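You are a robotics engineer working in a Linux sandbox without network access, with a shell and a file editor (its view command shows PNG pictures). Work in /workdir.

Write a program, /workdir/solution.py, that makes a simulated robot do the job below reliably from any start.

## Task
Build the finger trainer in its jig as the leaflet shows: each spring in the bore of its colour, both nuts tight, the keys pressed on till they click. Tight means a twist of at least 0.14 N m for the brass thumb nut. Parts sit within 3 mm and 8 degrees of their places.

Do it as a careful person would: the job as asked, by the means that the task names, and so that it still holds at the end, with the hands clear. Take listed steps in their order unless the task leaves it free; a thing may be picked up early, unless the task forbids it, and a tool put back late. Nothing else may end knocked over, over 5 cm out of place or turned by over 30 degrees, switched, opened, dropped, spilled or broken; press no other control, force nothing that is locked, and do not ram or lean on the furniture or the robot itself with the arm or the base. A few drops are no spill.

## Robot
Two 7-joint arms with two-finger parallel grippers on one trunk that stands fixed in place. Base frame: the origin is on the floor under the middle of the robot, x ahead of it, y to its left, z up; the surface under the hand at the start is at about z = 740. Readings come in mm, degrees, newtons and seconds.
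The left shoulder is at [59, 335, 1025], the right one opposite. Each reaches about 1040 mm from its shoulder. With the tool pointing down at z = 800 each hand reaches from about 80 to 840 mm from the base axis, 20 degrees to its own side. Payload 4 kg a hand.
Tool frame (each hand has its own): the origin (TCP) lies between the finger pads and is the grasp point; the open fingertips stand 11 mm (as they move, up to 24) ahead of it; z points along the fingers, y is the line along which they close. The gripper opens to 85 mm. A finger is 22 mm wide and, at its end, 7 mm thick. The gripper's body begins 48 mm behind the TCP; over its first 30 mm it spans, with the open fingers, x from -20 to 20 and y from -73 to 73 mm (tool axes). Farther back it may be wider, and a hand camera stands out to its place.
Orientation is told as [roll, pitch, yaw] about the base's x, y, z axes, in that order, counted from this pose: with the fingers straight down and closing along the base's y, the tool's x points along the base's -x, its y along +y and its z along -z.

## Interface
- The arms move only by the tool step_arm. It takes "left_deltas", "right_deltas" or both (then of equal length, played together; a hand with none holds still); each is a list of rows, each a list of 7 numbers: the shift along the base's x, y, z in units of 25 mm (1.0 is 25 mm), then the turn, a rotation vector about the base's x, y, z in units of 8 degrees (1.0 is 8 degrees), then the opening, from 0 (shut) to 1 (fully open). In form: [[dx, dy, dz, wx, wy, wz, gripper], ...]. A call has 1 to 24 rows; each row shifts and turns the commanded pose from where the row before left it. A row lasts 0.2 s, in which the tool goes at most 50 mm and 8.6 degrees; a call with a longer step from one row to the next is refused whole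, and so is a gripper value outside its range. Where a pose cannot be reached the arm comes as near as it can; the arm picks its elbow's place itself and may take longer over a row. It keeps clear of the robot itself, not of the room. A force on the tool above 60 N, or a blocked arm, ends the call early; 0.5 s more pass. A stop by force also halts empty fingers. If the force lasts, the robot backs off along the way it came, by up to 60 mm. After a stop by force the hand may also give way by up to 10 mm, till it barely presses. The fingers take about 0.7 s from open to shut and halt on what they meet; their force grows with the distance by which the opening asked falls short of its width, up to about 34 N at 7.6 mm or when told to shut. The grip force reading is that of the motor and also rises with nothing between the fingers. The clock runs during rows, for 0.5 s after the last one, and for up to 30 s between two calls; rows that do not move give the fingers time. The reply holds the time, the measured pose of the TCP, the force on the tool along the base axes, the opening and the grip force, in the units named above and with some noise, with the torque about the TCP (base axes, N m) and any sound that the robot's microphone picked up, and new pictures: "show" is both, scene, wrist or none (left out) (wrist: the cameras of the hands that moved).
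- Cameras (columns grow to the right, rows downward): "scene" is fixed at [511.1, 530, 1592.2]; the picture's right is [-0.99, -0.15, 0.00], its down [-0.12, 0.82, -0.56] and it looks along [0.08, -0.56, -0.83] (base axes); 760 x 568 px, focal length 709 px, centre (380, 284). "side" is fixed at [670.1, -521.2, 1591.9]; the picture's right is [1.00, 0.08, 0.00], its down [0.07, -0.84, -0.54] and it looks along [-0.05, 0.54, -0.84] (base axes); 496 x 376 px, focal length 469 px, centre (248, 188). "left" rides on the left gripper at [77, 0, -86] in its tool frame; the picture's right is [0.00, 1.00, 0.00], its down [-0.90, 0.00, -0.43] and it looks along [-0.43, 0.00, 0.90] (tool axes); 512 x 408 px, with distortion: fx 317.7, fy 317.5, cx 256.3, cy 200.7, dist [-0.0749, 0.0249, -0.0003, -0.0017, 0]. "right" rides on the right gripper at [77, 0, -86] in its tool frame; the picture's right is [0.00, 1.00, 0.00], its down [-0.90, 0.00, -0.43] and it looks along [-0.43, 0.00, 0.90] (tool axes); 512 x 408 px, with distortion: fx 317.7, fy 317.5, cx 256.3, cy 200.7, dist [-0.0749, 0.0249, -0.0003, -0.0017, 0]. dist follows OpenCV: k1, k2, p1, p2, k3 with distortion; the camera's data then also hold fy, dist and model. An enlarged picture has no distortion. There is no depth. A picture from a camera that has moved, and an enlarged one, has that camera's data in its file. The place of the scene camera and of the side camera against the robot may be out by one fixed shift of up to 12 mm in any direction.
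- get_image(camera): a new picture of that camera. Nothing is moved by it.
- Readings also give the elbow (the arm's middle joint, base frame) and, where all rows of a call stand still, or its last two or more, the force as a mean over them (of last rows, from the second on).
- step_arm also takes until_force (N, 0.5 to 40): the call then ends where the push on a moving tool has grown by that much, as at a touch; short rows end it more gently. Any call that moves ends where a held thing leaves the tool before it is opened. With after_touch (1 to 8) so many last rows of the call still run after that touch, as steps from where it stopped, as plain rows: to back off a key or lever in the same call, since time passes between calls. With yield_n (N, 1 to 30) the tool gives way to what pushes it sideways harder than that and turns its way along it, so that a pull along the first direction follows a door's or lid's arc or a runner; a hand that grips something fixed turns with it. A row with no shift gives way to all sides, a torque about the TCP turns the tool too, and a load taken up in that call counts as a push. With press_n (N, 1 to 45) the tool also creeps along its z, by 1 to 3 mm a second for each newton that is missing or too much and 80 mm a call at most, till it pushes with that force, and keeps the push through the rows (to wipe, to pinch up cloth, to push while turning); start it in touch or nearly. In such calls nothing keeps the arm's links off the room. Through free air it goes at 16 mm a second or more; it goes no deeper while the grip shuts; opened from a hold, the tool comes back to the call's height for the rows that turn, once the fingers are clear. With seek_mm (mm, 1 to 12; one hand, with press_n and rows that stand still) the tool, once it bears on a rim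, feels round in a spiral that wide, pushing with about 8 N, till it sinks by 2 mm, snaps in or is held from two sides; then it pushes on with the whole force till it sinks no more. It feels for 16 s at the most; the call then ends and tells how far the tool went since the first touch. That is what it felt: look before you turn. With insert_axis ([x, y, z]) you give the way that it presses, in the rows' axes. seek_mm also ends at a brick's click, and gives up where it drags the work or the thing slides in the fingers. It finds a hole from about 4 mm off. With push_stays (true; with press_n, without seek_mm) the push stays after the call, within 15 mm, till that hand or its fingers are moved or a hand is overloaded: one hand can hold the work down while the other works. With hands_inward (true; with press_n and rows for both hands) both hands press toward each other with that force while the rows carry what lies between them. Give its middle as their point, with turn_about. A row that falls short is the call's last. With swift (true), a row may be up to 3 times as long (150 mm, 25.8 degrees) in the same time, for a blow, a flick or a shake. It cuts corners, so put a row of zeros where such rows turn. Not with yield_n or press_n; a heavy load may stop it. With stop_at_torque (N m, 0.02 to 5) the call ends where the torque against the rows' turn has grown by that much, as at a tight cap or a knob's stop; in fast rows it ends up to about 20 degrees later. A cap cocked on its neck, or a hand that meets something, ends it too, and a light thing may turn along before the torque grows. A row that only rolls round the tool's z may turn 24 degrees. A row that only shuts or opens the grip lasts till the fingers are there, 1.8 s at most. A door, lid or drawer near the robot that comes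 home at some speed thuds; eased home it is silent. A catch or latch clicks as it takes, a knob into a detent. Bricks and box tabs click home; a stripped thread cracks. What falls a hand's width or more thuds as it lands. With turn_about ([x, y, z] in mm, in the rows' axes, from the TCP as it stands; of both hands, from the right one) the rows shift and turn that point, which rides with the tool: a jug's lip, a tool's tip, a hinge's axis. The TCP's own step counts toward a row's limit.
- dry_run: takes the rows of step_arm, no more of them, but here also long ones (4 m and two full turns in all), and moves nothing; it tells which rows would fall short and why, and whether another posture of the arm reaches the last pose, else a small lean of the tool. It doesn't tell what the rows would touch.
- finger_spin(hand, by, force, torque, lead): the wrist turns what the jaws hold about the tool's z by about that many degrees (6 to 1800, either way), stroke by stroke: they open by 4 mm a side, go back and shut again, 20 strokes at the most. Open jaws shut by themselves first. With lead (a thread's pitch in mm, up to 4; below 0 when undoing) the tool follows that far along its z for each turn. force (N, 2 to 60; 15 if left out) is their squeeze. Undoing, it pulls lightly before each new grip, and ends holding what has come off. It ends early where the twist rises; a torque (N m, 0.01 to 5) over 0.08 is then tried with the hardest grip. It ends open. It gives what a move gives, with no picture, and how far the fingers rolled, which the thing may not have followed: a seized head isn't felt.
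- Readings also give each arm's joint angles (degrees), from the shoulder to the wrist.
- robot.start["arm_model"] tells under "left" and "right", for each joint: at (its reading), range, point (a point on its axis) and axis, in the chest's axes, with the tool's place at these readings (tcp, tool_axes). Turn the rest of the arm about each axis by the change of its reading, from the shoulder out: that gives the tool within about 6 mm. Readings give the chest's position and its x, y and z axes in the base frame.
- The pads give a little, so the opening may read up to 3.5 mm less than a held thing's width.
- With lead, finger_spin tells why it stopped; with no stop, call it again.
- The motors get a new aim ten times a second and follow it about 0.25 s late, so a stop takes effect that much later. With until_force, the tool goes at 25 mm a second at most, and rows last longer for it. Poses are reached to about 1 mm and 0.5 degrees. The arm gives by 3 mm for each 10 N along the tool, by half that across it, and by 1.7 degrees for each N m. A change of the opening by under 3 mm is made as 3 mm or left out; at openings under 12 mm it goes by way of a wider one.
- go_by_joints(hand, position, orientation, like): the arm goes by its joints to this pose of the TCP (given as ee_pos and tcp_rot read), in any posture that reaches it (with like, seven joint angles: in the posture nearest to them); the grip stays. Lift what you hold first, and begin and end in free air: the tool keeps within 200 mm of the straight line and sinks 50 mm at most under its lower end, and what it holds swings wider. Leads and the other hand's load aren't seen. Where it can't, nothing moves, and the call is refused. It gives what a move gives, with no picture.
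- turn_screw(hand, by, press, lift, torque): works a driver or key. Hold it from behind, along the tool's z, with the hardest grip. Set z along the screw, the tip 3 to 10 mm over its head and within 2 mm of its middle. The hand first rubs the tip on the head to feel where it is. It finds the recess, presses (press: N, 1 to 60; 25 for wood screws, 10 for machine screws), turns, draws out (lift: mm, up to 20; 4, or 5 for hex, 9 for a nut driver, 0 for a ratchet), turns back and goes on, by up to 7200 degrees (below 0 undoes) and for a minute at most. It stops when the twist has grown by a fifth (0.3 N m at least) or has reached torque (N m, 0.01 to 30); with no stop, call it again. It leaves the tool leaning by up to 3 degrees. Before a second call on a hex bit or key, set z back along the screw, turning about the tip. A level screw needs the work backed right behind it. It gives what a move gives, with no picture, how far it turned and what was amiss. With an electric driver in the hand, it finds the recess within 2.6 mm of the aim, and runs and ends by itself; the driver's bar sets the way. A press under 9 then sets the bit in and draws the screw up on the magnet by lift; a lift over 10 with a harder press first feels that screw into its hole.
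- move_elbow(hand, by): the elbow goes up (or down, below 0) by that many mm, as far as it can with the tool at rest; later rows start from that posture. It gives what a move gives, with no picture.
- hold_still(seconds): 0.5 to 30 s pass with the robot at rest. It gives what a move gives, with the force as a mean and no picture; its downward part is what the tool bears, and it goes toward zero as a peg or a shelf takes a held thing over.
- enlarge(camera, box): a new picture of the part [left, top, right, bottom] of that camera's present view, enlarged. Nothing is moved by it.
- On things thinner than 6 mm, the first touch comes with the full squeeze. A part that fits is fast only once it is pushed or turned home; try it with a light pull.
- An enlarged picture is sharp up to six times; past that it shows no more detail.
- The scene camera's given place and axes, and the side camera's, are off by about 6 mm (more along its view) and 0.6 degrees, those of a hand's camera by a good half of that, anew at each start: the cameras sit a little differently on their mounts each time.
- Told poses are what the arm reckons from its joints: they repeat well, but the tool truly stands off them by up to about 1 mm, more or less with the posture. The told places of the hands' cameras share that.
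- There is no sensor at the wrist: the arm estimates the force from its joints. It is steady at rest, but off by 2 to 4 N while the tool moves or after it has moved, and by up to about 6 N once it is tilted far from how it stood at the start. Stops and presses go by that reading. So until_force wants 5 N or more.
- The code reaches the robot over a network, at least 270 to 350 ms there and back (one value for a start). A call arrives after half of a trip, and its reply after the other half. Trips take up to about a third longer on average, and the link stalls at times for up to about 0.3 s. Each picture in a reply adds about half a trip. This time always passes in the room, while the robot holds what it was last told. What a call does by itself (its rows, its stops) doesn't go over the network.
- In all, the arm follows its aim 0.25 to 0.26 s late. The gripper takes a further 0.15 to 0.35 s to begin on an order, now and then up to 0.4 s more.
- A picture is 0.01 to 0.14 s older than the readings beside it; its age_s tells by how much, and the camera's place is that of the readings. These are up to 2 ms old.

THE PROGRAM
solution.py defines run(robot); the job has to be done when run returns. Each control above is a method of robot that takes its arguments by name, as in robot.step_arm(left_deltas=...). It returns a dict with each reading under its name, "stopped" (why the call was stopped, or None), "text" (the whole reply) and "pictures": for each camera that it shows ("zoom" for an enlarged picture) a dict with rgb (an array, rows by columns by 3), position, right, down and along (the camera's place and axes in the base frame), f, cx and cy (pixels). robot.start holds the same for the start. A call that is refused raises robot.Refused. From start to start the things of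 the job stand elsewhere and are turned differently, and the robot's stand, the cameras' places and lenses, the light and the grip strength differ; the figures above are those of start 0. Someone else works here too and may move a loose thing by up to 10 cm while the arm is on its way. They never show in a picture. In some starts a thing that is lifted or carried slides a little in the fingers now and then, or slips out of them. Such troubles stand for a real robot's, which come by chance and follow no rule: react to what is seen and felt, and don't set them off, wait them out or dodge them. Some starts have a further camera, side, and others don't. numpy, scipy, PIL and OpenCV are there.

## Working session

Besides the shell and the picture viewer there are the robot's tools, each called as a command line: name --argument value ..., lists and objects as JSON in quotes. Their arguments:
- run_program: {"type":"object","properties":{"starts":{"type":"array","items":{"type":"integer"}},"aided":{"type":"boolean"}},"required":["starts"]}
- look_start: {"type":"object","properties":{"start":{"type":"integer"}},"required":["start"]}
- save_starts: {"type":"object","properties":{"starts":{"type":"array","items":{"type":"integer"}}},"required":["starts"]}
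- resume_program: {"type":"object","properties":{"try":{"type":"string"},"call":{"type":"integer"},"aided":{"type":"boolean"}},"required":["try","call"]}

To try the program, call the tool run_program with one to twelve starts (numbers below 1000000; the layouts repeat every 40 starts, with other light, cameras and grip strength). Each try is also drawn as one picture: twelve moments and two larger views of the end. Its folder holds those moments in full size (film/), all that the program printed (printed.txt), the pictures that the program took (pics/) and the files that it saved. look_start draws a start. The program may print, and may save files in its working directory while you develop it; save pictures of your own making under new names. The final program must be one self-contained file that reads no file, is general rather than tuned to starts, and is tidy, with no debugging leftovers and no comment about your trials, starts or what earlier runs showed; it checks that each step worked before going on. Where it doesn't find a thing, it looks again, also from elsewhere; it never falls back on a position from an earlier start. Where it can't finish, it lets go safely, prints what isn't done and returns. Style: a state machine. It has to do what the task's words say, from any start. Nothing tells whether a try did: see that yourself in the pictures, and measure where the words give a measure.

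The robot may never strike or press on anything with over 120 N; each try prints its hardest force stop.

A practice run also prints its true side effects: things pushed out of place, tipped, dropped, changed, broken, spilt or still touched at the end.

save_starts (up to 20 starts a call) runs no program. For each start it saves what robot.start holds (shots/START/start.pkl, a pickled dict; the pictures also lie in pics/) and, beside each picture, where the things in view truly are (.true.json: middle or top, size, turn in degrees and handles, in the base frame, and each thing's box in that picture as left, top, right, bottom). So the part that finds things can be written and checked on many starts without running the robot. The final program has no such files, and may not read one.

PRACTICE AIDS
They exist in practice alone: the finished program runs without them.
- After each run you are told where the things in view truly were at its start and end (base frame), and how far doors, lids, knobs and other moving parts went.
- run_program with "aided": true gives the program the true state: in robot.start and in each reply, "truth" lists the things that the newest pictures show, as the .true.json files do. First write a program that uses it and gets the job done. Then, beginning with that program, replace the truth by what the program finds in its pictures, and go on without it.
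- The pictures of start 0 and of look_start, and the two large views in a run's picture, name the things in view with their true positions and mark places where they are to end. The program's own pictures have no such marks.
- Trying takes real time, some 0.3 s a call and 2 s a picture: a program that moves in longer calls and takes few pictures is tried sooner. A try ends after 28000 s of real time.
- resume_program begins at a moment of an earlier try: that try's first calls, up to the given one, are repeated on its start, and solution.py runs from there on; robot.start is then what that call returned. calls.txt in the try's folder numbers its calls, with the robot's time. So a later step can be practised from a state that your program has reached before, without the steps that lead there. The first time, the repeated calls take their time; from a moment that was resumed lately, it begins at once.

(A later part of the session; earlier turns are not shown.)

```bash
cd /workdir && cat src/e_parts.py
```

```text
# ----------------------------------------------------------------------------
# The kinds of part, and the leaflet's steps
# ----------------------------------------------------------------------------

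@dataclass(frozen=True, eq=False)
class Kind:
    """How a thing is known in a picture."""
    name: str
    colour: str
    size: tuple                 # half length, half width, height
    areas: tuple                # least and most mm² of its colour
    outline: Callable
    marks: dict                 # points on it that show a colour
    raised: float = 0.0         # how far its tray or its rest holds it over the table
    body: Body | None = None

    @property
    def long(self):
        return self.size[0] > self.size[1]

    @property
    def middle(self):
        return Z * self.size[2] / 2

    def box(self, where):
        return corners(where, *self.size)

    def resting(self, place, yaw, tilt):
        """The pose in which it rests at that tilt, with its middle over a place on the table."""
        axes = turn(Z, yaw) @ turn(self.body.hinge, tilt)
        return pose(place + Z * self.body.rests[tilt], axes) @ pose(-self.middle)

    def screen(self, where):
        """The box that the part fills, with a little margin, as it hides things from a camera."""
        far = np.add(self.size, 1.0)
        return where, (-far[0], -far[1], -1.0), far


@dataclass(frozen=True, eq=False)
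class Pinch:
    """One way of setting the fingers on a part."""
    angles: tuple       # the tool's attitude against the part
    x: float            # where along the part
    cost: float


@dataclass(frozen=True, eq=False)
class Clasp:
    """One way of setting the fingers on a part that has fallen."""
    across: np.ndarray      # the part's axis along which they close
    width: float            # as the jaws read it
    bearing: np.ndarray     # twelve points midway between where the pads may bear
    cost: float = 0.0
    floor: float = -np.inf  # under this height the part is wider, so the pads stay over it


@dataclass(frozen=True, eq=False)
class Grip:
    """How a part is held."""
    waist: float        # the height that comes between the pads
    lowest: float       # the height of the pads' lowest corner
    width: float        # as the jaws read it
    squeeze: float      # the opening asked for
    opening: float      # on the way to it
    alike: tuple        # turns about its upright that leave it the same
    pinches: tuple
    clasps: tuple
    play: tuple = (1, 0.5, 1, 0.5, 3, 0)    # how far it may shift and turn in the fingers, in its own axes


@dataclass(frozen=True, eq=False)
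class Seat:
    """Where a part goes; heights are those of its foot over the frame's foot."""
    entry: float            # where it first meets what it goes on
    height: float           # where it comes to rest when it is put on
    base: Callable          # the outline of what it goes on
    base_height: float      # of that outline's origin
    base_size: tuple
    standoffs: tuple        # from where both may show: away from the camera, toward the robot
    fitted: Callable        # its own outline once it is on


@dataclass(frozen=True, eq=False)
class Step:
    text: str
    kind: Kind
    grip: Grip
    seat: Seat
    x: float = 0.0
    tighten: bool = False


JIG = Kind("jig", "orange", JIG_BLOCK, (2000, 8000), jig_outline,
           {"orange": np.r_[spots((-84, 84), (0,), JIG_DEPTH), spots((75.5, 77), (-11, 11), JIG_DEPTH)]}, JIG_FLOOR)
FRAME = Kind("frame", "red", (78, 12, STUD_TOP), (15, 800), frame_outline,
             {colour: spots((x - 4, x, x + 4), (-10.3, 10.3), FRAME_HEIGHT) for colour, x in BORES.items()},
             0.0, FRAME_BODY)
SPRINGS = {colour: Kind(f"{colour} spring", colour, (6.5, 6.5, 40), (25, 800), spring_outline,
                        {colour: ring(5.6, 39.5)}, TRAY_HEIGHT, SPRING_BODIES[colour])
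           for colour in BORES}
PLUNGER = Kind("plunger", "white", (7.5, 7.5, 42), (25, 600), plunger_outline,
               {"white": np.r_[ring(1.5, 42), ring(6, 16)]}, TRAY_HEIGHT - 12, PLUNGER_BODY)
PLATE = Kind("plate", "white", (78, 12, PLATE_THICKNESS), (1200, 5000), plate_outline,
             {"white": spots((-48, -22, 0, 22, 48), (-8, 8), PLATE_THICKNESS)}, 12.0, PLATE_BODY)
NUT = Kind("nut", "brass", (9, 9, 24), (100, 750), nut_outline, {"brass": ring(6, 24)}, 0.0, NUT_BODY)
KEY = Kind("key", "teal", (9.5, 9.5, 14), (150, 700), key_outline, {"teal": ring(5, 14)}, 0.0, KEY_BODY)

ROUND = tuple(range(0, 360, 15))
LEANING = tuple(Pinch((0, pitch, 0), 0, abs(pitch - WORK_PITCH) / 4) for pitch in (-18, -24, -12, -30, -6, 0, -38))
BY_POST = tuple(Pinch((side + yaw, pitch, 0), -STUD_X, abs(yaw) / 5 - pitch / 4)
                for yaw, pitch, side in product((0, 15, -15), (-22, -30, -38), (90, -90)))
BY_EDGES = tuple(Pinch((0, pitch, side * roll), x, roll / 2 - pitch / 5 + abs(x) / 6) for roll, pitch, side, x
                 in product((0, 5, 9, 12, 15, 18, 21), (-18, -28), (1, -1), (0, 25, -25)))
STRETCH = np.linspace(-5.5, 5.5, 12)
FRAME_CLASPS = (*(Clasp(X, 16.0, spots((x,), (0,), 46 + STRETCH), 0, 36.5) for x in (STUD_X, -STUD_X)),
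                Clasp(Z, FRAME_HEIGHT, ring(7, FRAME_HEIGHT / 2)))
SPRING_CLASPS = (*(Clasp(Y, 12.7, spots((0,), (0,), z + STRETCH)) for z in (28, 12)), Clasp(Z, 39.7, ring(5.5, 20), 6))
PLUNGER_CLASPS = (Clasp(Y, 7.6, spots((0,), (0,), 32 + STRETCH), 0, 18.5),
                  Clasp(Y, 14.7, ring(2.5, 0) @ turn(X, 90) + 14 * Z, 5), Clasp(Z, 41.7, ring(2.5, 21), 6))
PLATE_CLASPS = tuple(Clasp(turn(X, roll) @ Y, 24.5, spots(x + STRETCH, (0,), 4 - abs(roll) / 5),
                           abs(x) / 8 + abs(roll) / 2)
                     for x, roll in product((0, 25, -25, 45, -45, 62, -62), (0, 6, -6, 11, -11)))
NUT_CLASPS = (Clasp(Y, 18.2, spots((0,), (0,), 18 + STRETCH)), Clasp(Z, 24.2, ring(5, 12), 3))
KEY_CLASPS = (Clasp(Y, 18.8, spots((0,), (0,), 7 + STRETCH)), Clasp(Z, 14.0, ring(6, 7), 3))
FRAME_GRIP = Grip(46, 35.6, 16.0, 0, 30, (0,), BY_POST, FRAME_CLASPS, (0.5, 1, 1, 3, 3, 3))
SPRING_GRIP = Grip(33, 26.8, 12.7, 9, 28, ROUND, LEANING, SPRING_CLASPS)
PLUNGER_GRIP = Grip(34, 25.5, 7.6, 0, 24, ROUND, LEANING, PLUNGER_CLASPS)
PLATE_GRIP = Grip(3, -4.0, 24.5, 0, 37, (0, 180), BY_EDGES, PLATE_CLASPS, (1, 0.5, 1, 0, 3, 1.5))
NUT_GRIP = Grip(17, 8.5, 18.2, 0, 32, ROUND, LEANING, NUT_CLASPS)
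KEY_GRIP = Grip(7, 1.6, 18.8, 0, 32, ROUND, LEANING, KEY_CLASPS)

SPRING_HEIGHT, PLUNGER_HEIGHT, NUT_HEIGHT, KEY_HEIGHT = 8.0, 36.0, POST_TOP + PLATE_THICKNESS, 70.5
CLOSE_BY = ((8, 0), (18, 0), (12, 12), (12, -12))
FRAME_SEAT = Seat(JIG_DEPTH, 0, jig_outline, 0, JIG_BLOCK, ((40, 0), (60, 0), (50, 15)), frame_top_outline)
SPRING_SEAT = Seat(FRAME_HEIGHT, SPRING_HEIGHT, bore_outline, 0, (9, 12, FRAME_HEIGHT), CLOSE_BY, spring_top_outline)
PLUNGER_SEAT = Seat(48, PLUNGER_HEIGHT, spring_top_outline, SPRING_HEIGHT, (7, 7, 40), CLOSE_BY, plunger_outline)
PLATE_SEAT = Seat(78, POST_TOP, filled_frame_outline, 0, (78, 12, STUD_TOP),
                  ((50, 50), (50, -25), (50, -40), (50, 75), (50, -60)), plate_edge_outline)
NUT_SEAT = Seat(STUD_TOP, 64.3, stud_outline, 0, (6, 6, STUD_TOP), CLOSE_BY, nut_top_outline)
KEY_SEAT = Seat(78, 75.5, plunger_top_outline, PLUNGER_HEIGHT, (6, 6, 42), CLOSE_BY, key_outline)

STEPS = (
    Step("put the frame in the jig", FRAME, FRAME_GRIP, FRAME_SEAT),
    *(Step(f"put in the {colour} spring", SPRINGS[colour], SPRING_GRIP, SPRING_SEAT, BORES[colour])
      for colour in reversed(BORES)),
    *(Step(f"put a plunger on the {colour} spring", PLUNGER, PLUNGER_GRIP, PLUNGER_SEAT, BORES[colour])
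      for colour in reversed(BORES)),
    Step("put on the guide plate", PLATE, PLATE_GRIP, PLATE_SEAT),
    Step("put on the nut at the square end", NUT, NUT_GRIP, NUT_SEAT, -STUD_X),
    Step("put on the nut at the round end", NUT, NUT_GRIP, NUT_SEAT, STUD_X),
    Step("tighten the nut at the square end", NUT, NUT_GRIP, NUT_SEAT, -STUD_X, tighten=True),
    Step("tighten the nut at the round end", NUT, NUT_GRIP, NUT_SEAT, STUD_X, tighten=True),
    *(Step(f"press on the key over the {colour} spring", KEY, KEY_GRIP, KEY_SEAT, x) for colour, x in BORES.items()),
)


# ----------------------------------------------------------------------------
# Finding things
# ----------------------------------------------------------------------------

TOLD_TABLE_HEIGHT = 740.0
WITHIN_REACH = (330.0, -560.0), (1000.0, 560.0)


@dataclass(eq=False)
class Lead:
    """A patch of colour that may be a part."""
    kind: Kind
    where: np.ndarray
    likely: bool


def grown(mask, pixels):
    kernel = cv2.getStructuringElement(cv2.MORPH_ELLIPSE, (2 * pixels + 1,) * 2)
    return cv2.dilate(mask.astype(np.uint8), kernel) > 0


def patches(mask, thinnest):
    """The mask's patches, with small gaps closed and thin lines left out."""
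    solid = grown(~grown(~grown(mask, 2), 2 + thinnest), thinnest)
    count, labels, stats, _ = cv2.connectedComponentsWithStats(solid.astype(np.uint8))
    return [labels == label for label in range(1, count) if 15 < stats[label, cv2.CC_STAT_AREA] < 30000]


def broad(mask, pixels):
    """The parts of a mask into which a disc of that radius fits, with a little margin."""
    cores = cv2.distanceTransform(mask.astype(np.uint8), cv2.DIST_L2, 5) > pixels
    return cv2.distanceTransform((~cores).astype(np.uint8), cv2.DIST_L2, 5) < pixels + 3


def frame_by_labels(view, red_label):
    """The pose at which the frame's row of labels fits round a red patch, or None."""
    around = pose_grid(red_label @ pose(-BORES["red"] * X), red_label, (0, 14, 2), (1, 14, 2), (5, 180, 5))
    shown = []
    for colour, points in FRAME.marks.items():
        tint = cv2.GaussianBlur(grown(view.mask(colour), 1).astype(np.float32), (0, 0), 1.5, borderType=0)
        shown.append(view.sample(tint, view.project(apply_each(around, points))).mean(1))
    merit = np.sort(shown, 0)[:-1].mean(0)
    return around[merit.argmax()] if merit.max() > 0.2 else None


def marks_shown(view, kind, where):
    return float(np.mean([view.share(colour, apply(where, points)) for colour, points in kind.marks.items()]))


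def locate(view, outline, guess, reach, turn_reach=0.0, rise=0.3):
    """Finds an upright thing within reach of a guess; gives its pose and how well it fits."""
    step = max(0.4, reach / 12)
    ranges = [(0, reach, step), (1, reach, step)] + [(5, turn_reach, 0.75 * step)] * (turn_reach > 0)
    found = best_match(view, outline, guess, pose_grid(guess, guess, *ranges), 0.85 * step)
    return fit_outline([(view, outline)], found, [2, 2, rise, 0, 0, min(turn_reach, 2)])


def identify(view, kind, guesses, reach):
    """The pose of the part near one of the guesses; None if its shape or its colours aren't there."""
    best, best_merit = None, 0.0
    for guess in guesses:
        where, quality = locate(view, kind.outline, guess, reach, kind.long * reach / 2, 3.0 if kind is JIG else 0.3)
        if kind.long:
            slid = best_match(view, kind.outline, where, pose_grid(where, where, (0, 30, 0.5)), 0.5)
            where, quality = fit_outline([(view, kind.outline)], slid, [2, 2, 3.0 if kind is JIG else 0.3, 0, 0, 2])
        shown = marks_shown(view, kind, where)
        if quality > 0.6 and shown > 0.3 and quality + shown > best_merit:
            best, best_merit = where, quality + shown
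    return best


def colour_miss(views, body):
    """A measure, for many poses at once, of about how many mm a body's skin lies off its colours."""
    distances = {}
    for view, colour in product(views, body.skin):
        gap = max(1, int(view.focal[0] / 300))
        distances[view, colour] = cv2.distanceTransform(
            grown(~grown(view.mask(colour), gap), gap).astype(np.uint8), cv2.DIST_L2, 3)

    def miss(poses, fill=0.2 * body.coiled):
        total, count, spread = 30.0, 1.0, 0.0
        for (view, colour), distance in distances.items():
            points = apply_each(poses, body.skin[colour][:, 0])
            ways = np.einsum("cij,nj->cni", poses[:, :3, :3], body.skin[colour][:, 1])
            shown = (ways * unit(view.eye - points)).sum(-1) >= 0.2 * (ways * ways).sum(-1)
            pixels, scale = view.project(points), view.scale_at(points.mean((0, 1)))
            off = view.sample(distance, pixels) / scale
            total, count = total + (shown * 8 * np.log1p(off / 8)).sum(1), count + shown.sum(1)
            spread += np.sqrt(pixels.var(1).sum(1)) * np.linalg.norm(points.mean(1) - view.eye, axis=1) / view.focal[0]
        return total / count - fill * (spread / len(distances) - 15)

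    return miss


def refit(views, kind, guess, spread):
    """Fits the outline of a part that may lie anyhow; the spread is in the base's axes."""
    reaches = (4.0, 3.0) * kind.long + (2.0, 1.5, 1.0, 0.7, 0.5, 0.4)
    return fit_outline([(view, kind.body.outline) for view in views], guess, spread,
                       pose(apply(guess, kind.middle)), reaches)


def other_end_up(kind, where):
    return where @ pose(Z * kind.size[2], turn(X, 180))


def spun_level(kind, where):
    """The same pose, with a round part turned about its own axis till its y is level."""
    if kind.long:
        return where
    if kind.body.coiled and tilt_of(where) > 90:
        where = other_end_up(kind, where)
    return pose(place_of(where), turn(Z, heading(where[:3, 2])) @ turn(Y, tilt_of(where)))


def rough_poses(kind, lead, miss):
    """A few unlike poses near a lead at which the part's skin fills its colours."""
    middle = np.concatenate(list(kind.body.skin.values()))[:, 0].mean(0)
    if kind.long:
        turns = [lead[:3, :3] @ turn(X, roll) for roll in ((0, 60, -60, 100, -100) if kind is FRAME else (0, 30, -30))]
    else:
        turns = [np.eye(3), turn(X, 180)] + [turn(Z, yaw) @ turn(X, tilt) for yaw in range(0, 360, 30)
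                                             for tilt in (50, 90, 130)]
    poses = np.array([pose(place_of(lead) + Z * height, axes) @ pose(-middle) for axes in turns for height in (5, 45)])
    sizes = np.r_[1, 1, 1, 3, [np.degrees(1 / max(kind.size))] * 2]
    for step in np.repeat([6, 4, 2.5, 1.5, 0.8], 5):
        moves = [pose(middle) @ small_pose(step * sizes * way) @ pose(-middle)
                 for way in np.r_[[STILL], np.eye(6), -np.eye(6)]]
        tries = poses[:, None] @ np.array(moves)
        costs = miss(tries.reshape(-1, 4, 4)).reshape(len(poses), -1)
        poses = tries[np.arange(len(poses)), costs.argmin(1)]
    unlike = []
    for where in poses[np.argsort(costs.min(1))]:
        if all(angle_between(where[:3, 2], other[:3, 2]) > 20 or norm(apply(where, middle) - apply(other, middle)) > 5
               for other in unlike):
            unlike.append(where)
    return [spun_level(kind, where) for where in unlike[:8]]


def fits_near(views, kind, rough, table_height):
    """Two fits from a rough pose, with their qualities: a free one, and a likelier one that rests on the level."""
    where, quality = refit(views, kind, rough, [2, 2, 2, 6, 6, 6])
    where = spun_level(kind, where)
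    yaw = heading(where[:3, :3] @ kind.body.hinge) - heading(kind.body.hinge)
    tilt = min(kind.body.rests,
               key=lambda tilt: angle_between(turn(Z, yaw) @ turn(kind.body.hinge, tilt) @ Z, where[:3, 2]))
    ground, rise = apply(where, kind.middle) - Z * kind.body.rests[tilt], 2.0
    if ground[2] < table_height + 3:
        ground[2], rise = table_height, 0.3
    at_rest, quality_at_rest = refit(views, kind, kind.resting(ground, yaw, tilt), [2, 2, rise, 0, 0, 6])
    return [(where, quality), (at_rest, quality_at_rest + 0.08)]


def by_its_bore(views, kind, where):
    """A standing key's ends look alike but for the dark bore in its foot; this tells which is up."""
    if kind is not KEY or abs(where[2, 2]) < 0.9:
        return where
    upright = where if where[2, 2] > 0 else other_end_up(kind, where)
    middle, round_it = (sum(view.sample(view.smooth, view.project(apply(upright, ring(radius, kind.size[2])))).mean()
                            for view in views) for radius in (2.5, 6.5))
    return other_end_up(kind, upright) if middle < 0.8 * round_it else upright


def any_pose(views, kind, lead, table_height):
    """Poses near a lead that fit views of a part from several sides, the best first."""
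    miss, fits = colour_miss(views, kind.body), []
    starts = rough_poses(kind, lead, miss)
    if not kind.long:
        starts.append(best_match(views[0], kind.outline, lead, pose_grid(lead, lead, (0, 14, 0.7), (1, 14, 0.7)), 0.6))
    for _ in range(3):
        for start in starts:
            fits += [(quality - miss(where[None])[0] / 5, quality - miss(where[None], 0)[0] / 5, where)
                     for where, quality in fits_near(views, kind, start, table_height)]
        fits.sort(key=lambda fit: -fit[0])
        if fits[0][1] > 0.75:
            break
        starts = [fits[0][2] @ pose((X if kind.long else Z) * slide) for slide in (-2.5, 0, 2.5)]
    return [by_its_bore(views, kind, where) for _, merit, where in fits if merit > (0.25 if kind.body.coiled else 0.4)]


def rise_seen(view, outline, guess):
    """How far over a pose a thing stands, by a view from the side; None if it doesn't show."""
    found = best_match(view, outline, guess, pose_grid(guess, guess, (0, 1.6, 0.4), (2, 8, 0.4)))
    where, quality = fit_outline([(view, outline)], found, [1, 0.1, 3, 0, 0, 0])
    return where[2, 3] - guess[2, 3] if quality > 0.5 else None


def hold_seen(view, step, waist, hold):
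    """How a part sits in the fingers, in which it may have slid; None if it doesn't show."""
    outline, guess = step.kind.outline, view.tool @ hold
    pivot = guess @ pose(waist)
    where, quality = fit_outline([(view, outline)], guess, step.grip.play, pivot, (2.5, 1.8, 1.2, 0.8, 0.5, 0.4))
    if quality < 0.7 or norm(apply(where, waist) - place_of(pivot)) > 1.2:
        slides = pose_grid(guess, pose(place_of(pivot), view.tool[:3, :3]), (0, 7, 0.7), (2, 9, 1.5), (4, 21, 1.5))
        slid, fit = fit_outline([(view, outline)], best_match(view, outline, guess, slides, 0.5),
                                np.multiply(step.grip.play, 2), pivot, (1.8, 1.2, 0.8, 0.5, 0.4))
        if fit > quality - 0.03:
            where, quality = slid, fit
    return inverse(view.tool) @ where if quality > 0.5 else None


class Table:
    """What has been seen on the table."""

    def __init__(self):
        self.height = TOLD_TABLE_HEIGHT
        self.jig = self.work = None
        self.leads, self.false_leads = [], []
        self.built = []         # the parts that are on, each as its kind and its pose
        self.upset = set()      # the kinds of which a part may have fallen

    def set_jig(self, where):
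        self.jig = self.work = where
        self.height = where[2, 3] - JIG_FLOOR
        self.leads = []

    def solids(self):
        """Boxes round the jig and what has been built in it."""
        boxes = [(self.jig, *JIG_BASE), (self.jig, *JIG_BLOCK)]
        for kind, where in self.built:
            if kind is FRAME:
                boxes += [(where, *kind.size[:2], FRAME_HEIGHT),
                          *((where @ pose(x * X), 8, 8, STUD_TOP) for x in (STUD_X, -STUD_X))]
            else:
                boxes.append((where, *kind.size))
        return boxes

    def is_built(self, kind, where):
        return any(part is kind and norm(apply(where, kind.middle) - apply(other, kind.middle)) < 8
                   for part, other in self.built)

    def ground(self, view, kind):
        """Two masks: where a loose part of this kind is not looked for, and on what it is likely to be."""
        ground = view.mask("wood") | view.mask("mat")
        if self.jig is None:
            return np.zeros_like(ground), ground
        trainer = view.covered_by(corners(self.jig, *TRAINER), 1.5)
        jig = view.covered_by(corners(self.jig, *JIG_BASE, -JIG_FLOOR), 3)
        if kind not in self.upset:
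            return trainer, ground & ~jig
        ground |= jig | trainer
        alike = broad(~ground, 24 * view.focal[0] / (view.eye[2] - self.height)) & (kind.colour == "white")
        for part, where in self.built:
            if part is kind or (kind is NUT and part.colour == "white"):
                alike |= view.covered_by(part.box(where), 1.5)
        return alike, ground

    def note(self, view, wanted):
        """Replaces the leads in a whole picture by those that it shows now."""
        clear = np.zeros(view.rgb.shape[:2], bool)
        clear[:view.free_rows] = True
        inner = (~grown(~np.pad(clear, 1), 12))[1:-1, 1:-1].astype(np.float32)
        self.leads = [lead for lead in self.leads
                      if view.sample(inner, view.project(place_of(lead.where)[None]))[0] < 0.5]
        wood = view.mask("wood")
        for kind in wanted:
            left_out, ground = self.ground(view, kind)
            for patch in patches(view.mask(kind.colour) & clear & ~left_out, 1 + (kind.colour == "white")):
                around = grown(patch, 9) & ~grown(patch, 4) & clear & ~left_out
                where = self.guess_pose(view, kind, patch, wood[around].sum() > 0.4 * around.sum())
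                if where is not None and not any(near(lead, kind, where, 12) for lead in self.false_leads):
                    likely = kind in (JIG, FRAME) or ground[around].sum() > 0.6 * around.sum()
                    self.leads = [lead for lead in self.leads if not near(lead, kind, where, 12 + kind.size[0] / 2)]
                    self.leads.append(Lead(kind, where, likely))

    def guess_pose(self, view, kind, patch, in_tray):
        """Where a part stands that shows as this patch; None if its size is not the part's."""
        foot = self.height + kind.raised * (kind.long or in_tray)
        points = view.point_at(np.argwhere(patch)[:, ::-1], foot + kind.size[2] / 2)
        area = len(points) / view.scale_at(points.mean(0)) ** 2
        spreads, directions = np.linalg.eigh(np.cov(points[:, :2].T))
        width, length = np.sqrt(12 * np.abs(spreads))
        where = pose([*points.mean(0)[:2], foot], turn(Z, heading(directions[:, 1]) * kind.long))
        most = 1.8 if kind in self.upset else 1.0       # a fallen part may touch one of its colour
        if (where[:2, 3] < WITHIN_REACH[0]).any() or (where[:2, 3] > WITHIN_REACH[1]).any():
            return None
        if not kind.areas[0] < area < most * kind.areas[1] or length > most * (2.6 * kind.size[0] + kind.size[2]):
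            return None
        if kind is FRAME:
            return frame_by_labels(view, where)
        return None if kind.long and not 1.2 / most < width / kind.size[1] < 3.4 * most else where

    def guesses(self, view, lead):
        """The poses that a lead leaves open."""
        if lead.kind is JIG:
            return [lead.where, lead.where @ pose(axes=turn(Z, 180))]
        if lead.kind is PLATE:
            off_its_rest = view.point_at(view.project(place_of(lead.where)), self.height)
            return [lead.where, pose(off_its_rest, lead.where[:3, :3])]
        return [lead.where]

    def nearest_lead(self, kind, place, unlikely_too):
        leads = [lead for lead in self.leads if lead.kind is kind and (lead.likely or unlikely_too)]
        return min(leads, key=lambda lead: norm(place_of(lead.where) - place), default=None)

    def doubt(self, kind):
        """From now on a part of this kind may lie anyhow, also where none was found before."""
        self.false_leads.clear()
        if kind is not JIG:
            self.upset.add(kind)

    def rule_out(self, lead):
        self.false_leads.append(lead)
        self.leads = [other for other in self.leads if not near(other, lead.kind, lead.where, 1)]

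    def clear(self, kind, where):
        """Forgets the leads at the place from which a part has been taken."""
        self.leads = [lead for lead in self.leads if not near(lead, kind, where @ pose(kind.middle), 10 + kind.size[0])]


def near(lead, kind, where, distance):
    return lead.kind is kind and norm((place_of(lead.where) - place_of(where))[:2]) < distance
```

```bash
cd /workdir && cat src/f_planning.py
```

```text
# ----------------------------------------------------------------------------
# Choosing a grip
# ----------------------------------------------------------------------------

HOVER, STANDOFF_HEIGHT = 32.0, 50.0
SET_DOWN_COST, ARM_CHANGE_COST, QUARTER_TURN_COST = 18.0, 6.0, 20.0
FAILED_GRIP_COSTS = (0.0, 25.0, np.inf)
WIDEST_GAP = 4.0
RESCUE_PITCHES = (-60, -55, -48, -38, -28, -18, -8, 0, 8)
PAD_RIM = spots((-PAD_HALF_WIDTH, 0, PAD_HALF_WIDTH), (0,), np.linspace(-PAD_LENGTH, 0, 25))
PAD_SHIFTS = np.array(list(product(np.arange(-10, 11, 2.5), (0,), np.arange(-3, 15, 1.0))))
SLIDES = sorted((np.array([along, across, 0, 0, 0, yaw], float) for along, across, yaw
                 in product(range(-150, 151, 25), range(-40, 41, 10), range(-49, 50, 7))), key=norm)


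@dataclass(eq=False)
class Plan:
    arm: Arm
    grip: Grip
    part: np.ndarray            # where the part is
    waist: np.ndarray           # its point between the pads
    hold: np.ndarray            # the part in the tool's axes
    flip: float | None = None   # its turn against the frame; None if it has to be set down and taken anew
    rest: float | None = None   # for a fallen part, the tilt at which it is to be set down
    gap: float = 0.0            # how far over the table it is then let go, if the fingers reach lower than it
    slide: np.ndarray | None = None     # its move over the table, if it is to be slid and not gripped

    @property
    def grasp(self):
        return self.part @ inverse(self.hold)


def pinching(point, axes, lowest, width):
    """The tool's pose with a point between its pads, and their lowest corner at a height."""
    depth = (point[2] - lowest - PAD_HALF_WIDTH * abs(axes[2, 0])) / -axes[2, 2]
    return pose(point + axes[:, 2] * (depth - fingertip_reach(width)), axes)


def strain(arm, *tools):
    """A cost that grows as the arm nears the end of its reach."""
    if not all(arm.reaches(tool) for tool in tools):
        return np.inf
    return max(max(arm.stretch(tool) for tool in tools) - 710, 0) / 3


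def lowest_with_shifts(tool, points):
    """The height of the lowest of the points on a tool, for each of the pads' shifts."""
    return apply(tool, points)[:, 2].min() + PAD_SHIFTS @ tool[2, :3]


class Planner:
    """Chooses grips and free places, from whole pictures of a part and what is round it."""

    def __init__(self, table, views, step, part):
        self.table, self.step, self.part = table, step, part
        self.floor = min(table.height, apply(part, step.kind.middle)[2] - min(step.kind.body.rests.values()))
        self.solids = table.solids()
        self.maps = []
        for view in views:
            taken = ~view.mask("mat") & ~view.covered_by(step.kind.box(part), 2)
            for box in self.solids:
                taken &= ~view.covered_by(corners(*box, table.height - box[0][2, 3]), 1.5)
            wood = view.mask("wood")
            self.maps.append((view, np.stack([self.gaps(view, taken | wood), self.gaps(view, taken & ~wood)], -1)))

    def gaps(self, view, taken):
        """For each pixel, how many mm it is from the nearest thing."""
        taken[view.free_rows:] = False
        free = ~grown(~grown(~taken, 2), 2)
        scale = view.scale_at(view.point_at(view.centre, self.table.height))
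        return cv2.distanceTransform(free.astype(np.uint8), cv2.DIST_L2, 3) / scale

    def room(self, points, unseen):
        """How far points are from loose things; one picture that shows the table behind a point clears it."""
        room = np.full(len(points), -1.0)
        over_trays = points[:, 2] > self.table.height + TRAY_HEIGHT + 1.5
        for view, gaps in self.maps:
            pixels = view.project(points)
            shown = ((pixels > 0) & (pixels < (CAMERA_SIZE[0], view.free_rows))).all(1)
            low, high = view.sample(gaps, pixels).T
            room = np.maximum(room, np.where(shown, np.where(over_trays, high, low), -1))
        return np.where(room < 0, unseen, room)

    def clearance(self, points):
        return np.min([box_distance(points, *box) for box in self.solids], 0)

    def table_room(self, points):
        """How far points on the table are from anything else; what hasn't been seen is not free."""
        return np.minimum(self.room(points, 0), self.clearance(points))

    def crowding(self, tool, opening):
        """A cost for a hand that comes near other things; endless if it meets the table or the trainer."""
        points = apply(tool, hand_points(opening))
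        heights, clearance = points[:, 2] - self.floor, self.clearance(points)
        if heights.min() < 0.3 or clearance.min() < 1.5:
            return np.inf
        nearness = np.clip(1 - np.minimum(self.room(points, np.inf), clearance) / 4, 0, 1)
        return float((nearness * np.clip(1 - heights / 75, 0, 1) ** 2).sum())

    def cheapest(self, options, arm_at_work, failed, wariness):
        """Of plans with their first costs, the best one, or None; failed lists grasps that came to nothing."""
        best, least = None, np.inf
        for cost, plan in sorted(options, key=lambda option: option[0]):
            if cost >= least:
                break
            arm, grasp = plan.arm, plan.grasp
            cost += (ARM_CHANGE_COST * (arm is not arm_at_work) + strain(arm, grasp, shifted(grasp, Z * HOVER))
                     + abs(wrap(attitude_angles(grasp[:3, :3])[0] - 90 * arm.side)) / 60
                     + FAILED_GRIP_COSTS[min(sum(abs(step_between(grasp, other)).max() < 20 for other in failed), 2)])
            if cost < least:
                cost += wariness * self.crowding(grasp, plan.grip.opening)
            if cost < least:
                best, least = plan, cost
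        return best

    # A part that stands upright

    def way_in(self, arm, hold, angles):
        """The cost of putting the part on as it is held, and its turn against the frame."""
        step, options = self.step, [(SET_DOWN_COST, None)]
        for flip in (0, 180) if 180 in step.grip.alike else (0,):
            entry = self.table.work @ pose([step.x, 0, step.seat.entry], turn(Z, flip)) @ inverse(hold)
            if angles[1] > -35:
                options.append((strain(arm, shifted(entry, Z * 15)), flip))
        return min(options, key=lambda option: option[0])

    def best_grip(self, arms, arm_at_work, failed, part=None):
        """The best plan for taking an upright part, or None."""
        grip, options = self.step.grip, []
        part = self.part if part is None else part
        for arm, pinch in product(arms, grip.pinches):
            angles, waist = pinch.angles, np.array([pinch.x, 0, grip.waist])
            table_needs = 1 + (grip.opening / 2 + PAD_THICKNESS) * abs(np.sin(np.radians(angles[2])))
            lowest = max(grip.lowest, self.floor + table_needs - part[2, 3])
            if lowest <= grip.lowest + 6:
                hold = inverse(pinching(waist, attitude(*angles), lowest, grip.width))
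                way_cost, flip = self.way_in(arm, hold, angles)
                options += [(way_cost + pinch.cost, Plan(arm, grip, part @ pose(axes=turn(Z, spin)), waist, hold, flip))
                            for spin in grip.alike]
        return self.cheapest(options, arm_at_work, failed, 1)

    # A part that has fallen

    def yaws_at_rest(self, arm, tilt):
        """A part is laid down with its top to the arm's side: from there the arm can stand it up."""
        if tilt % 180 == 0:
            return heading(self.table.work[:3, 0]) + np.arange(0, 360, 90 if self.step.kind.long else 45)
        return [90 * arm.side - heading(turn(self.step.kind.body.hinge, tilt) @ Z)]

    def alike_poses(self):
        """The poses that a fallen part can be said to have; a spring's ends are alike."""
        kind, poses = self.step.kind, [self.part]
        if kind.body.coiled:
            poses.append(other_end_up(kind, self.part))
        spins = ROUND if not kind.long and abs(self.part[2, 2]) > 0.9 else (0,)
        return [where @ pose(axes=turn(Z, spin)) for where in poses for spin in spins]

    def rescues(self, arm, part, clasp, axes):
        """Plans, with their costs, for taking a fallen part with the tool in these axes."""
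        kind, tip = self.step.kind, Z * fingertip_reach(clasp.width)
        waist = clasp.bearing.mean(0)
        tool = pose(apply(part, waist), axes) @ pose(-tip)
        on_part, hand = inverse(part) @ tool, hand_points(clasp.width)
        on_pads = apply(inverse(on_part), clasp.bearing) - tip - PAD_SHIFTS[:, None]
        borne = ((abs(on_pads[..., 0]) < PAD_HALF_WIDTH - 1) & (on_pads[..., 2] < -1.5)).sum(1)
        pads = apply(on_part, PAD_RIM + tip + PAD_SHIFTS[:, None])
        fouled = (pads[..., 2] < clasp.floor) & (np.linalg.norm((pads - waist)[..., :2], axis=-1) < kind.size[1] + 3)
        possible = (borne >= 4) & ~fouled.any(1) & (lowest_with_shifts(tool, hand) > self.floor + 1)
        for tilt in kind.body.rests:
            downs = [kind.resting(np.zeros(3), yaw, tilt) @ on_part for yaw in self.yaws_at_rest(arm, tilt)]
            if not any(arm.can_lean(down) for down in downs):
                continue
            cost = (QUARTER_TURN_COST * abs(tilt) / 90 + clasp.cost
                    + sum(abs(attitude_angles(end[:3, :3])[1] + 10) for end in (tool, downs[0])) / 15)
            gaps = np.maximum(1 - lowest_with_shifts(downs[0], hand), 0)
            for slack, slack_cost in ((14, 0), (5, 4)):
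                grip = replace(self.step.grip, width=clasp.width, opening=clasp.width + slack,
                               squeeze=self.step.grip.squeeze and clasp.width - 3.7)
                for k in np.flatnonzero(possible & (gaps <= WIDEST_GAP * (kind.size[2] < 30))):
                    yield (cost + slack_cost + 12 - borne[k] + gaps[k] + norm(PAD_SHIFTS[k] - 8 * Z) / 8,
                           Plan(arm, grip, part, waist, inverse(on_part @ pose(PAD_SHIFTS[k])), None, tilt, gaps[k]))

    def best_rescue(self, arms, arm_at_work, failed):
        """The best plan for standing a fallen part up, or else for laying it where that can be done; or None."""
        options = []
        for arm, part, clasp, way, pitch in product(arms, self.alike_poses(), self.step.grip.clasps, (1, -1),
                                                    RESCUE_PITCHES):
            line = way * part[:3, :3] @ clasp.across
            tool = pose(apply(part, clasp.bearing.mean(0)),
                        attitude(heading(line) - 90, pitch, 90 - angle_between(line, Z)))
            if arm.reaches(tool @ pose(-Z * 25)):
                options += self.rescues(arm, part, clasp, tool[:3, :3])
        return self.cheapest(options, arm_at_work, failed, 4)

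    def slides(self, arms):
        """The moves over the free table, the least first, after which the plate can be gripped."""
        flat = pose([*self.part[:2, 3], self.floor], turn(Z, heading(self.part[:3, 0])))
        for slide in SLIDES:
            way = np.array([flat @ small_pose(share * slide) for share in np.linspace(0, 1, 9)])
            rooms = self.table_room(apply_each(way, PLATE_SKIN).reshape(-1, 3)).reshape(len(way), -1)
            if (rooms > np.minimum(rooms[0] - 1, 2)).all() and rooms[-1].min() > 4:
                plan = self.best_grip(arms, None, [], way[-1])
                if plan is not None and plan.arm.stretch(plan.grasp) < EASY_REACH:
                    yield way[-1] @ inverse(flat)

    def best_slide(self, arms, arm_at_work, failed):
        """A plan for sliding the plate, by fingertips in two holes, to where it can be gripped; or None."""
        grip, top = replace(self.step.grip, opening=2 * max(BORES.values()) - PAD_THICKNESS), Z * PLATE_THICKNESS
        corner = pose([-PAD_HALF_WIDTH, 0, fingertip_reach(grip.opening)])
        for move in islice(self.slides(arms), 40):
            options = []
            for arm, yaw, (cost, pitch) in product(arms, (90, -90), enumerate((-28, -38, -18, -8))):
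                hold = corner @ inverse(pose(top, attitude(yaw, pitch)))
                end = move @ self.part @ inverse(hold)
                options.append((cost + strain(arm, end) + self.crowding(end, grip.opening),
                                Plan(arm, grip, self.part, top, hold, slide=move)))
            plan = self.cheapest(options, arm_at_work, failed, 1)
            if plan is not None:
                return plan
        return None

    def free_place(self, plan):
        """Where the part can be set down as it is held, in easy reach; None if nowhere."""
        arm, kind, tilt = plan.arm, self.step.kind, plan.rest or 0
        axis = spots(np.linspace(-1, 1, 9) * kind.size[0], (0,), (0, kind.size[2] / 2, kind.size[2]))
        best, least = None, np.inf
        for x, y, yaw in product(range(460, 680, 30), range(-330, 331, 30), self.yaws_at_rest(arm, tilt)):
            where = kind.resting(np.array([x, y, self.table.height + plan.gap]), yaw, tilt)
            footprint = apply(where, axis) * [1, 1, 0] + Z * self.table.height
            room = self.table_room(footprint).min()
            if room < 20 or footprint[:, 0].min() < 400:
                continue
            tools = [where @ inverse(plan.hold)]
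            if tilt != 0:
                tools += [pinching(apply(where, clasp.bearing.mean(0)), attitude(90 * arm.side, STEEP_PITCHES[0] + 1),
                                   self.table.height + 2, clasp.width) for clasp in self.step.grip.clasps[:1 + kind.long]]
            askew = kind.long and round(yaw - heading(self.table.work[:3, 0])) not in self.step.grip.alike
            cost = max(50 - room, 0) + 10 * askew + strain(arm, *tools) + norm(step_between(arm.aim, tools[0])) / 40
            if cost < least:
                cost += 4 * sum(self.crowding(tool, plan.grip.opening) for tool in tools)
            if cost < least:
                best, least = where, cost
        return best
```

```bash
cd /workdir && sed -n 1,290p src/g_job.py
```

```text
# ----------------------------------------------------------------------------
# The state machine
# ----------------------------------------------------------------------------

PARKING = (480.0, 340.0, 950.0)
LOOKOUTS_Y, OUTER_LOOKOUTS_Y = (30, 200, 370, -30, -200, -370), (510, -510)
LOOKOUT_ROUNDS = ((690, 330), (570, 300), (740, 260))     # x of the camera, and its height over the table
OVERVIEW_HEIGHT, TRAVEL_HEIGHT = 290.0, 150.0
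NEAR_SIDE = ((520, 150), (520, 0))      # the stretch of table on which fallen parts are stood up
THREAD_PITCH, NUT_TORQUE, PROOF_TORQUE = 0.8, 0.19, 0.26
PINCHED_PRESS, HARDEST_PRESS = 20.0, 46.0
PUSH_PITCH = -3.0               # just enough for the reach; more would cock the key


class State(Enum):
    PREPARE = "prepare"
    NEXT_STEP = "next_step"
    SEARCH = "search"
    FIND = "find"
    SURVEY = "survey"
    PICK = "pick"
    SLIDE = "slide"
    SET_DOWN = "set_down"
    AIM = "aim"
    INSERT = "insert"
    PRESS = "press"
    RELEASE = "release"
    CHECK = "check"
    LOST = "lost"
    TIGHTEN = "tighten"
    PUSH = "push"
    MEASURE = "measure"
    GIVE_UP = "give_up"
    FINISH = "finish"
    DONE = "done"


MOST_VISITS = {State.FIND: 70, State.PICK: 16, State.SLIDE: 5, State.AIM: 12, State.CHECK: 12, State.TIGHTEN: 4,
               State.PUSH: 3, State.MEASURE: 6}


class Job:
    """Each state is a method that does its share of the work and names the next state."""

    def __init__(self, robot):
        self.rig, self.table = Rig(robot), Table()
        self.arm = self.rig.left
        self.to_do = list(STEPS)
        self.trouble = ""
        self.lookout_visits = Counter()
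        self.lead = self.overview = self.planner = self.plan = self.target = None
        self.begin_step()

    def run(self, state=State.PREPARE):
        while state is not State.DONE:
            self.visits[state] += 1
            if self.visits[state] > MOST_VISITS.get(state, np.inf):
                state = self.fail(f"too many tries to {state.value}")
            try:
                state = getattr(self, state.value)()
            except self.rig.robot.Refused as refusal:
                state = State.DONE if state is State.FINISH else (
                    State.FINISH if state is State.GIVE_UP else self.fail(f"a move was refused: {refusal}"))

    # What the states share

    @property
    def step(self):
        return self.to_do[0]

    @property
    def wanted(self):
        return JIG if self.table.jig is None else self.step.kind

    @property
    def holding(self):
        width = self.plan.grip.width
        return self.arm.asked_opening < width - 2 < self.arm.opening < width + 3

    def begin_step(self):
        self.visits, self.failed_grasps, self.plan = Counter(), [], None
        self.hunch = place_of(self.arm.tool if self.table.jig is None else self.table.jig)
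        self.begin_search(0)

    def begin_search(self, round_number):
        self.search_round = round_number
        self.lookouts = [*LOOKOUTS_Y, *OUTER_LOOKOUTS_Y * (round_number > 0)]

    def fail(self, trouble):
        self.trouble = trouble
        return State.GIVE_UP

    def travel(self, goal, **options):
        return self.arm.travel(goal, self.table.height + TRAVEL_HEIGHT, **options)

    def hover(self, goal):
        """Travels to a pose from which something is to be measured finely."""
        return self.travel(goal, show="wrist")

    def carry_toward(self, goal):
        """Carries the held part low over the table, where it can't fall far, as long as that way is free."""
        arm = self.arm
        load = np.concatenate([hand_points(self.plan.grip.width), self.step.kind.box(self.plan.hold)])
        tallest = max(TRAY_HEIGHT, *(step.kind.raised + step.kind.size[2] for step in self.to_do))
        low = shifted(arm.aim, Z * max(self.table.height + tallest + 12 - apply(arm.aim, load)[:, 2].min(), 0))
        way = [shifted(low, share * (place_of(goal) - place_of(low)) * [1, 1, 0]) for share in np.linspace(0, 1, 30)]
        free = list(takewhile(lambda tool: self.planner.clearance(apply(tool, load)).min() > 35, way))
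        if len(free) > 1 and low[2, 3] < goal[2, 3] - 20:
            arm.go(low, free[-1])

    def park(self):
        arm = self.arm
        aside = pose(np.multiply(PARKING, [1, arm.side, 1]), attitude(90 * arm.side, WORK_PITCH))
        self.travel(aside)
        if arm.wrist_flipped:
            arm.unflip(aside)

    def use(self, arm):
        if arm is not self.arm:
            self.park()
            self.arm = arm

    def use_arm_for(self, y, leeway):
        if y * self.arm.side < -leeway:
            self.use(self.rig.left if y > 0 else self.rig.right)

    def look_over(self, place, height=OVERVIEW_HEIGHT):
        """Takes a whole picture from above a place, and notes what it shows."""
        if self.arm.wrist_flipped:
            self.park()
        self.travel(self.arm.over([*place[:2], self.table.height], height * (Z + 0.12 * self.arm.side * Y)))
        view = self.arm.look()
        self.table.note(view, [JIG] if self.wanted is JIG else {step.kind for step in self.to_do})
        return view

    def find_from_above(self, guess):
        """Where the step's part stands on the trainer; None if it doesn't show."""
        self.use_arm_for(guess[1, 3], 0)
        self.hover(self.arm.over(place_of(guess), Z * 220))
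        where, quality = locate(self.arm.look_at(self.step.kind.box(guess), 6), self.step.seat.fitted, guess, 3)
        return where if quality > 0.5 else None

    def come_down_on(self, part, height, opening, pitch=0.0):
        """Brings the fingers down till their tips are at a height over a part's foot."""
        arm = self.arm
        goal = pose(place_of(part) + Z * height, attitude(90 * arm.side, pitch)) @ pose(-Z * fingertip_reach(opening))
        arm.asked_opening = opening
        self.travel(shifted(goal, Z * 25))
        arm.settle(shifted(goal, Z * 15))
        return arm.go(goal, speed=25, until_force=8) or arm.settle(goal)

    def press_home(self, hardest):
        """Pushes down, a little at a time and in line, till it clicks; then takes the load off."""
        arm, start = self.arm, self.arm.tool
        while not self.rig.clicked and arm.read("contact_force")[2] < hardest and arm.miss(start)[2] > -9:
            if arm.shift(-0.7 * arm.miss(start) * [1, 1, 0] - 4 * Z, speed=12, loaded=True):
                break
        if self.rig.clicked:
            arm.shift(-2 * Z, speed=12, loaded=True)
        arm.go(shifted(start, Z * arm.miss(start)[2]), speed=30)

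    def on_frame(self, x, height):
        return self.table.work @ pose([x, 0, height])

    def tool_at(self, height):
        """The tool's pose that has the held part's foot at this height, in line with its seat."""
        return self.target @ pose(Z * height, turn(Z, self.plan.flip)) @ inverse(self.plan.hold)

    def held_height(self):
        return (inverse(self.target) @ self.arm.tool @ self.plan.hold)[2, 3]

    def standoffs(self):
        """Poses over the seat from which it shows beside the held part, the best first."""
        arm, seat, entry = self.arm, self.step.seat, self.tool_at(self.step.seat.entry)
        base = self.on_frame(self.step.x, seat.base_height)
        tools = [arm.drawn_in(shifted(entry, Z * STANDOFF_HEIGHT - away * unit(entry[:3, 0] * [1, 1, 0]) - inward * X),
                              FULL_REACH - 4) for away, inward in seat.standoffs]

        def share_hidden(tool):
            eye = place_of(tool @ arm.mount)
            points = apply(base, np.concatenate(seat.base(apply(inverse(base), eye)))[:, 0])
            screens = [self.step.kind.screen(tool @ self.plan.hold), *finger_boxes(tool, self.plan.grip.width)]
            return np.any([hidden_by(eye, points, *box) for box in screens], 0).mean()

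        shares = [share_hidden(tool) for tool in tools]
        return [tools[k] for k in np.argsort(np.maximum(shares, min(shares) + 0.12), kind="stable")]

    def standoff(self, state):
        """A new one of the standoffs for each visit to a state."""
        standoffs = self.standoffs()
        return standoffs[max(self.visits[state] - 1, 0) % len(standoffs)]

    def measure_hold(self):
        """Looks at the part in the fingers; tells if it showed."""
        arm, plan = self.arm, self.plan
        hold = hold_seen(arm.look_at(self.step.kind.box(arm.tool @ plan.hold), 8), self.step, plan.waist, plan.hold)
        plan.hold = plan.hold if hold is None else hold
        return hold is not None

    def find_base(self, reach=3.0):
        """Looks for what the step's part goes on; gives the seat's pose, or None if it doesn't show."""
        seat = self.step.seat
        guess = self.on_frame(self.step.x, seat.base_height)
        view = self.arm.look_at(corners(guess, *seat.base_size, 0.7 * seat.base_size[2]), 5)
        if self.holding:
            view.screens.append(self.step.kind.screen(view.tool @ self.plan.hold))
        base, quality = locate(view, seat.base, guess, reach, 1.5 * self.step.kind.long)
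        return base @ pose(-Z * seat.base_height) if quality > 0.5 else None

    def put_at(self, place):
        """Sets the held part down at a place and lets go; tells if it was still held there."""
        arm, plan = self.arm, self.plan
        self.travel(shifted(place @ inverse(plan.hold), Z * HOVER))
        if self.holding:
            known = plan.rest is not None or self.measure_hold()
            down = place @ inverse(plan.hold)
            arm.go(shifted(down, Z * (6 if known else 20)))
            arm.go(shifted(down, -Z * (3 if known else 12)), speed=12, until_force=6)
        held = self.holding
        arm.grip(plan.grip.width + 14)
        arm.shift(Z * HOVER)
        return held

    def look_for_it_at(self, place):
        """Makes a lead of the place at which the part has been left."""
        self.hunch = apply(place, self.step.kind.middle) * [1, 1, 0] + Z * self.table.height
        self.table.false_leads.clear()
        self.table.leads.append(Lead(self.step.kind, pose(self.hunch), True))
        return State.FIND

    def grasp_failed(self):
        """Notes the grasp, so that another is tried; after two, the part may not be standing as it should."""
        self.failed_grasps.append(self.plan.grasp)
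        if len(self.failed_grasps) > 1:
            self.table.upset.add(self.step.kind)
        return State.FIND

    def try_anew(self):
        """Aims again; but every third time the part is set down, to be looked at and taken afresh."""
        if self.visits[State.AIM] % 3:
            return State.AIM
        self.table.upset.add(self.step.kind)
        return State.SET_DOWN

    # The states

    def prepare(self):
        """Brings both hands to their sides and finds how their cameras sit."""
        for self.arm in (self.rig.right, self.rig.left):
            self.park()
            for _ in range(3):
                if self.arm.calibrate():
                    break
                self.arm.shift([50, 0, 0], rest=1)
            else:
                return self.fail(f"the {self.arm.name} camera doesn't show its fingers")
        self.begin_step()
        self.hunch[1] = 1.0
        return State.SEARCH

    def next_step(self):
        step = self.to_do.pop(0)
        if not step.tighten:
            self.table.built.append((step.kind, self.on_frame(step.x, step.seat.height)))
        self.begin_step()
        if not self.to_do:
            return State.FINISH
        return State.TIGHTEN if self.step.tighten else State.FIND

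    def search(self):
        """Looks down from the next lookout; when all have been tried, begins anew from others."""
        if not self.lookouts:
            if self.search_round + 1 == len(LOOKOUT_ROUNDS):
                return self.fail(f"no {self.wanted.name} is to be seen that can be taken")
            if self.wanted is JIG or self.search_round == 0:
                self.table.doubt(self.wanted)
            self.begin_search(self.search_round + 1)
        y = min(self.lookouts, key=lambda y: abs(y - self.hunch[1]) + 300 * self.lookout_visits[y]
                + 200 * (y * self.arm.side < 0))
        self.lookouts.remove(y)
        self.lookout_visits[y] += 1
        self.use_arm_for(y, 0)
        x, height = LOOKOUT_ROUNDS[self.search_round]
        self.look_over([x, y], height)
        return State.FIND

    def find(self):
        """Follows up the nearest lead, and chooses a grip if it is the part."""
```

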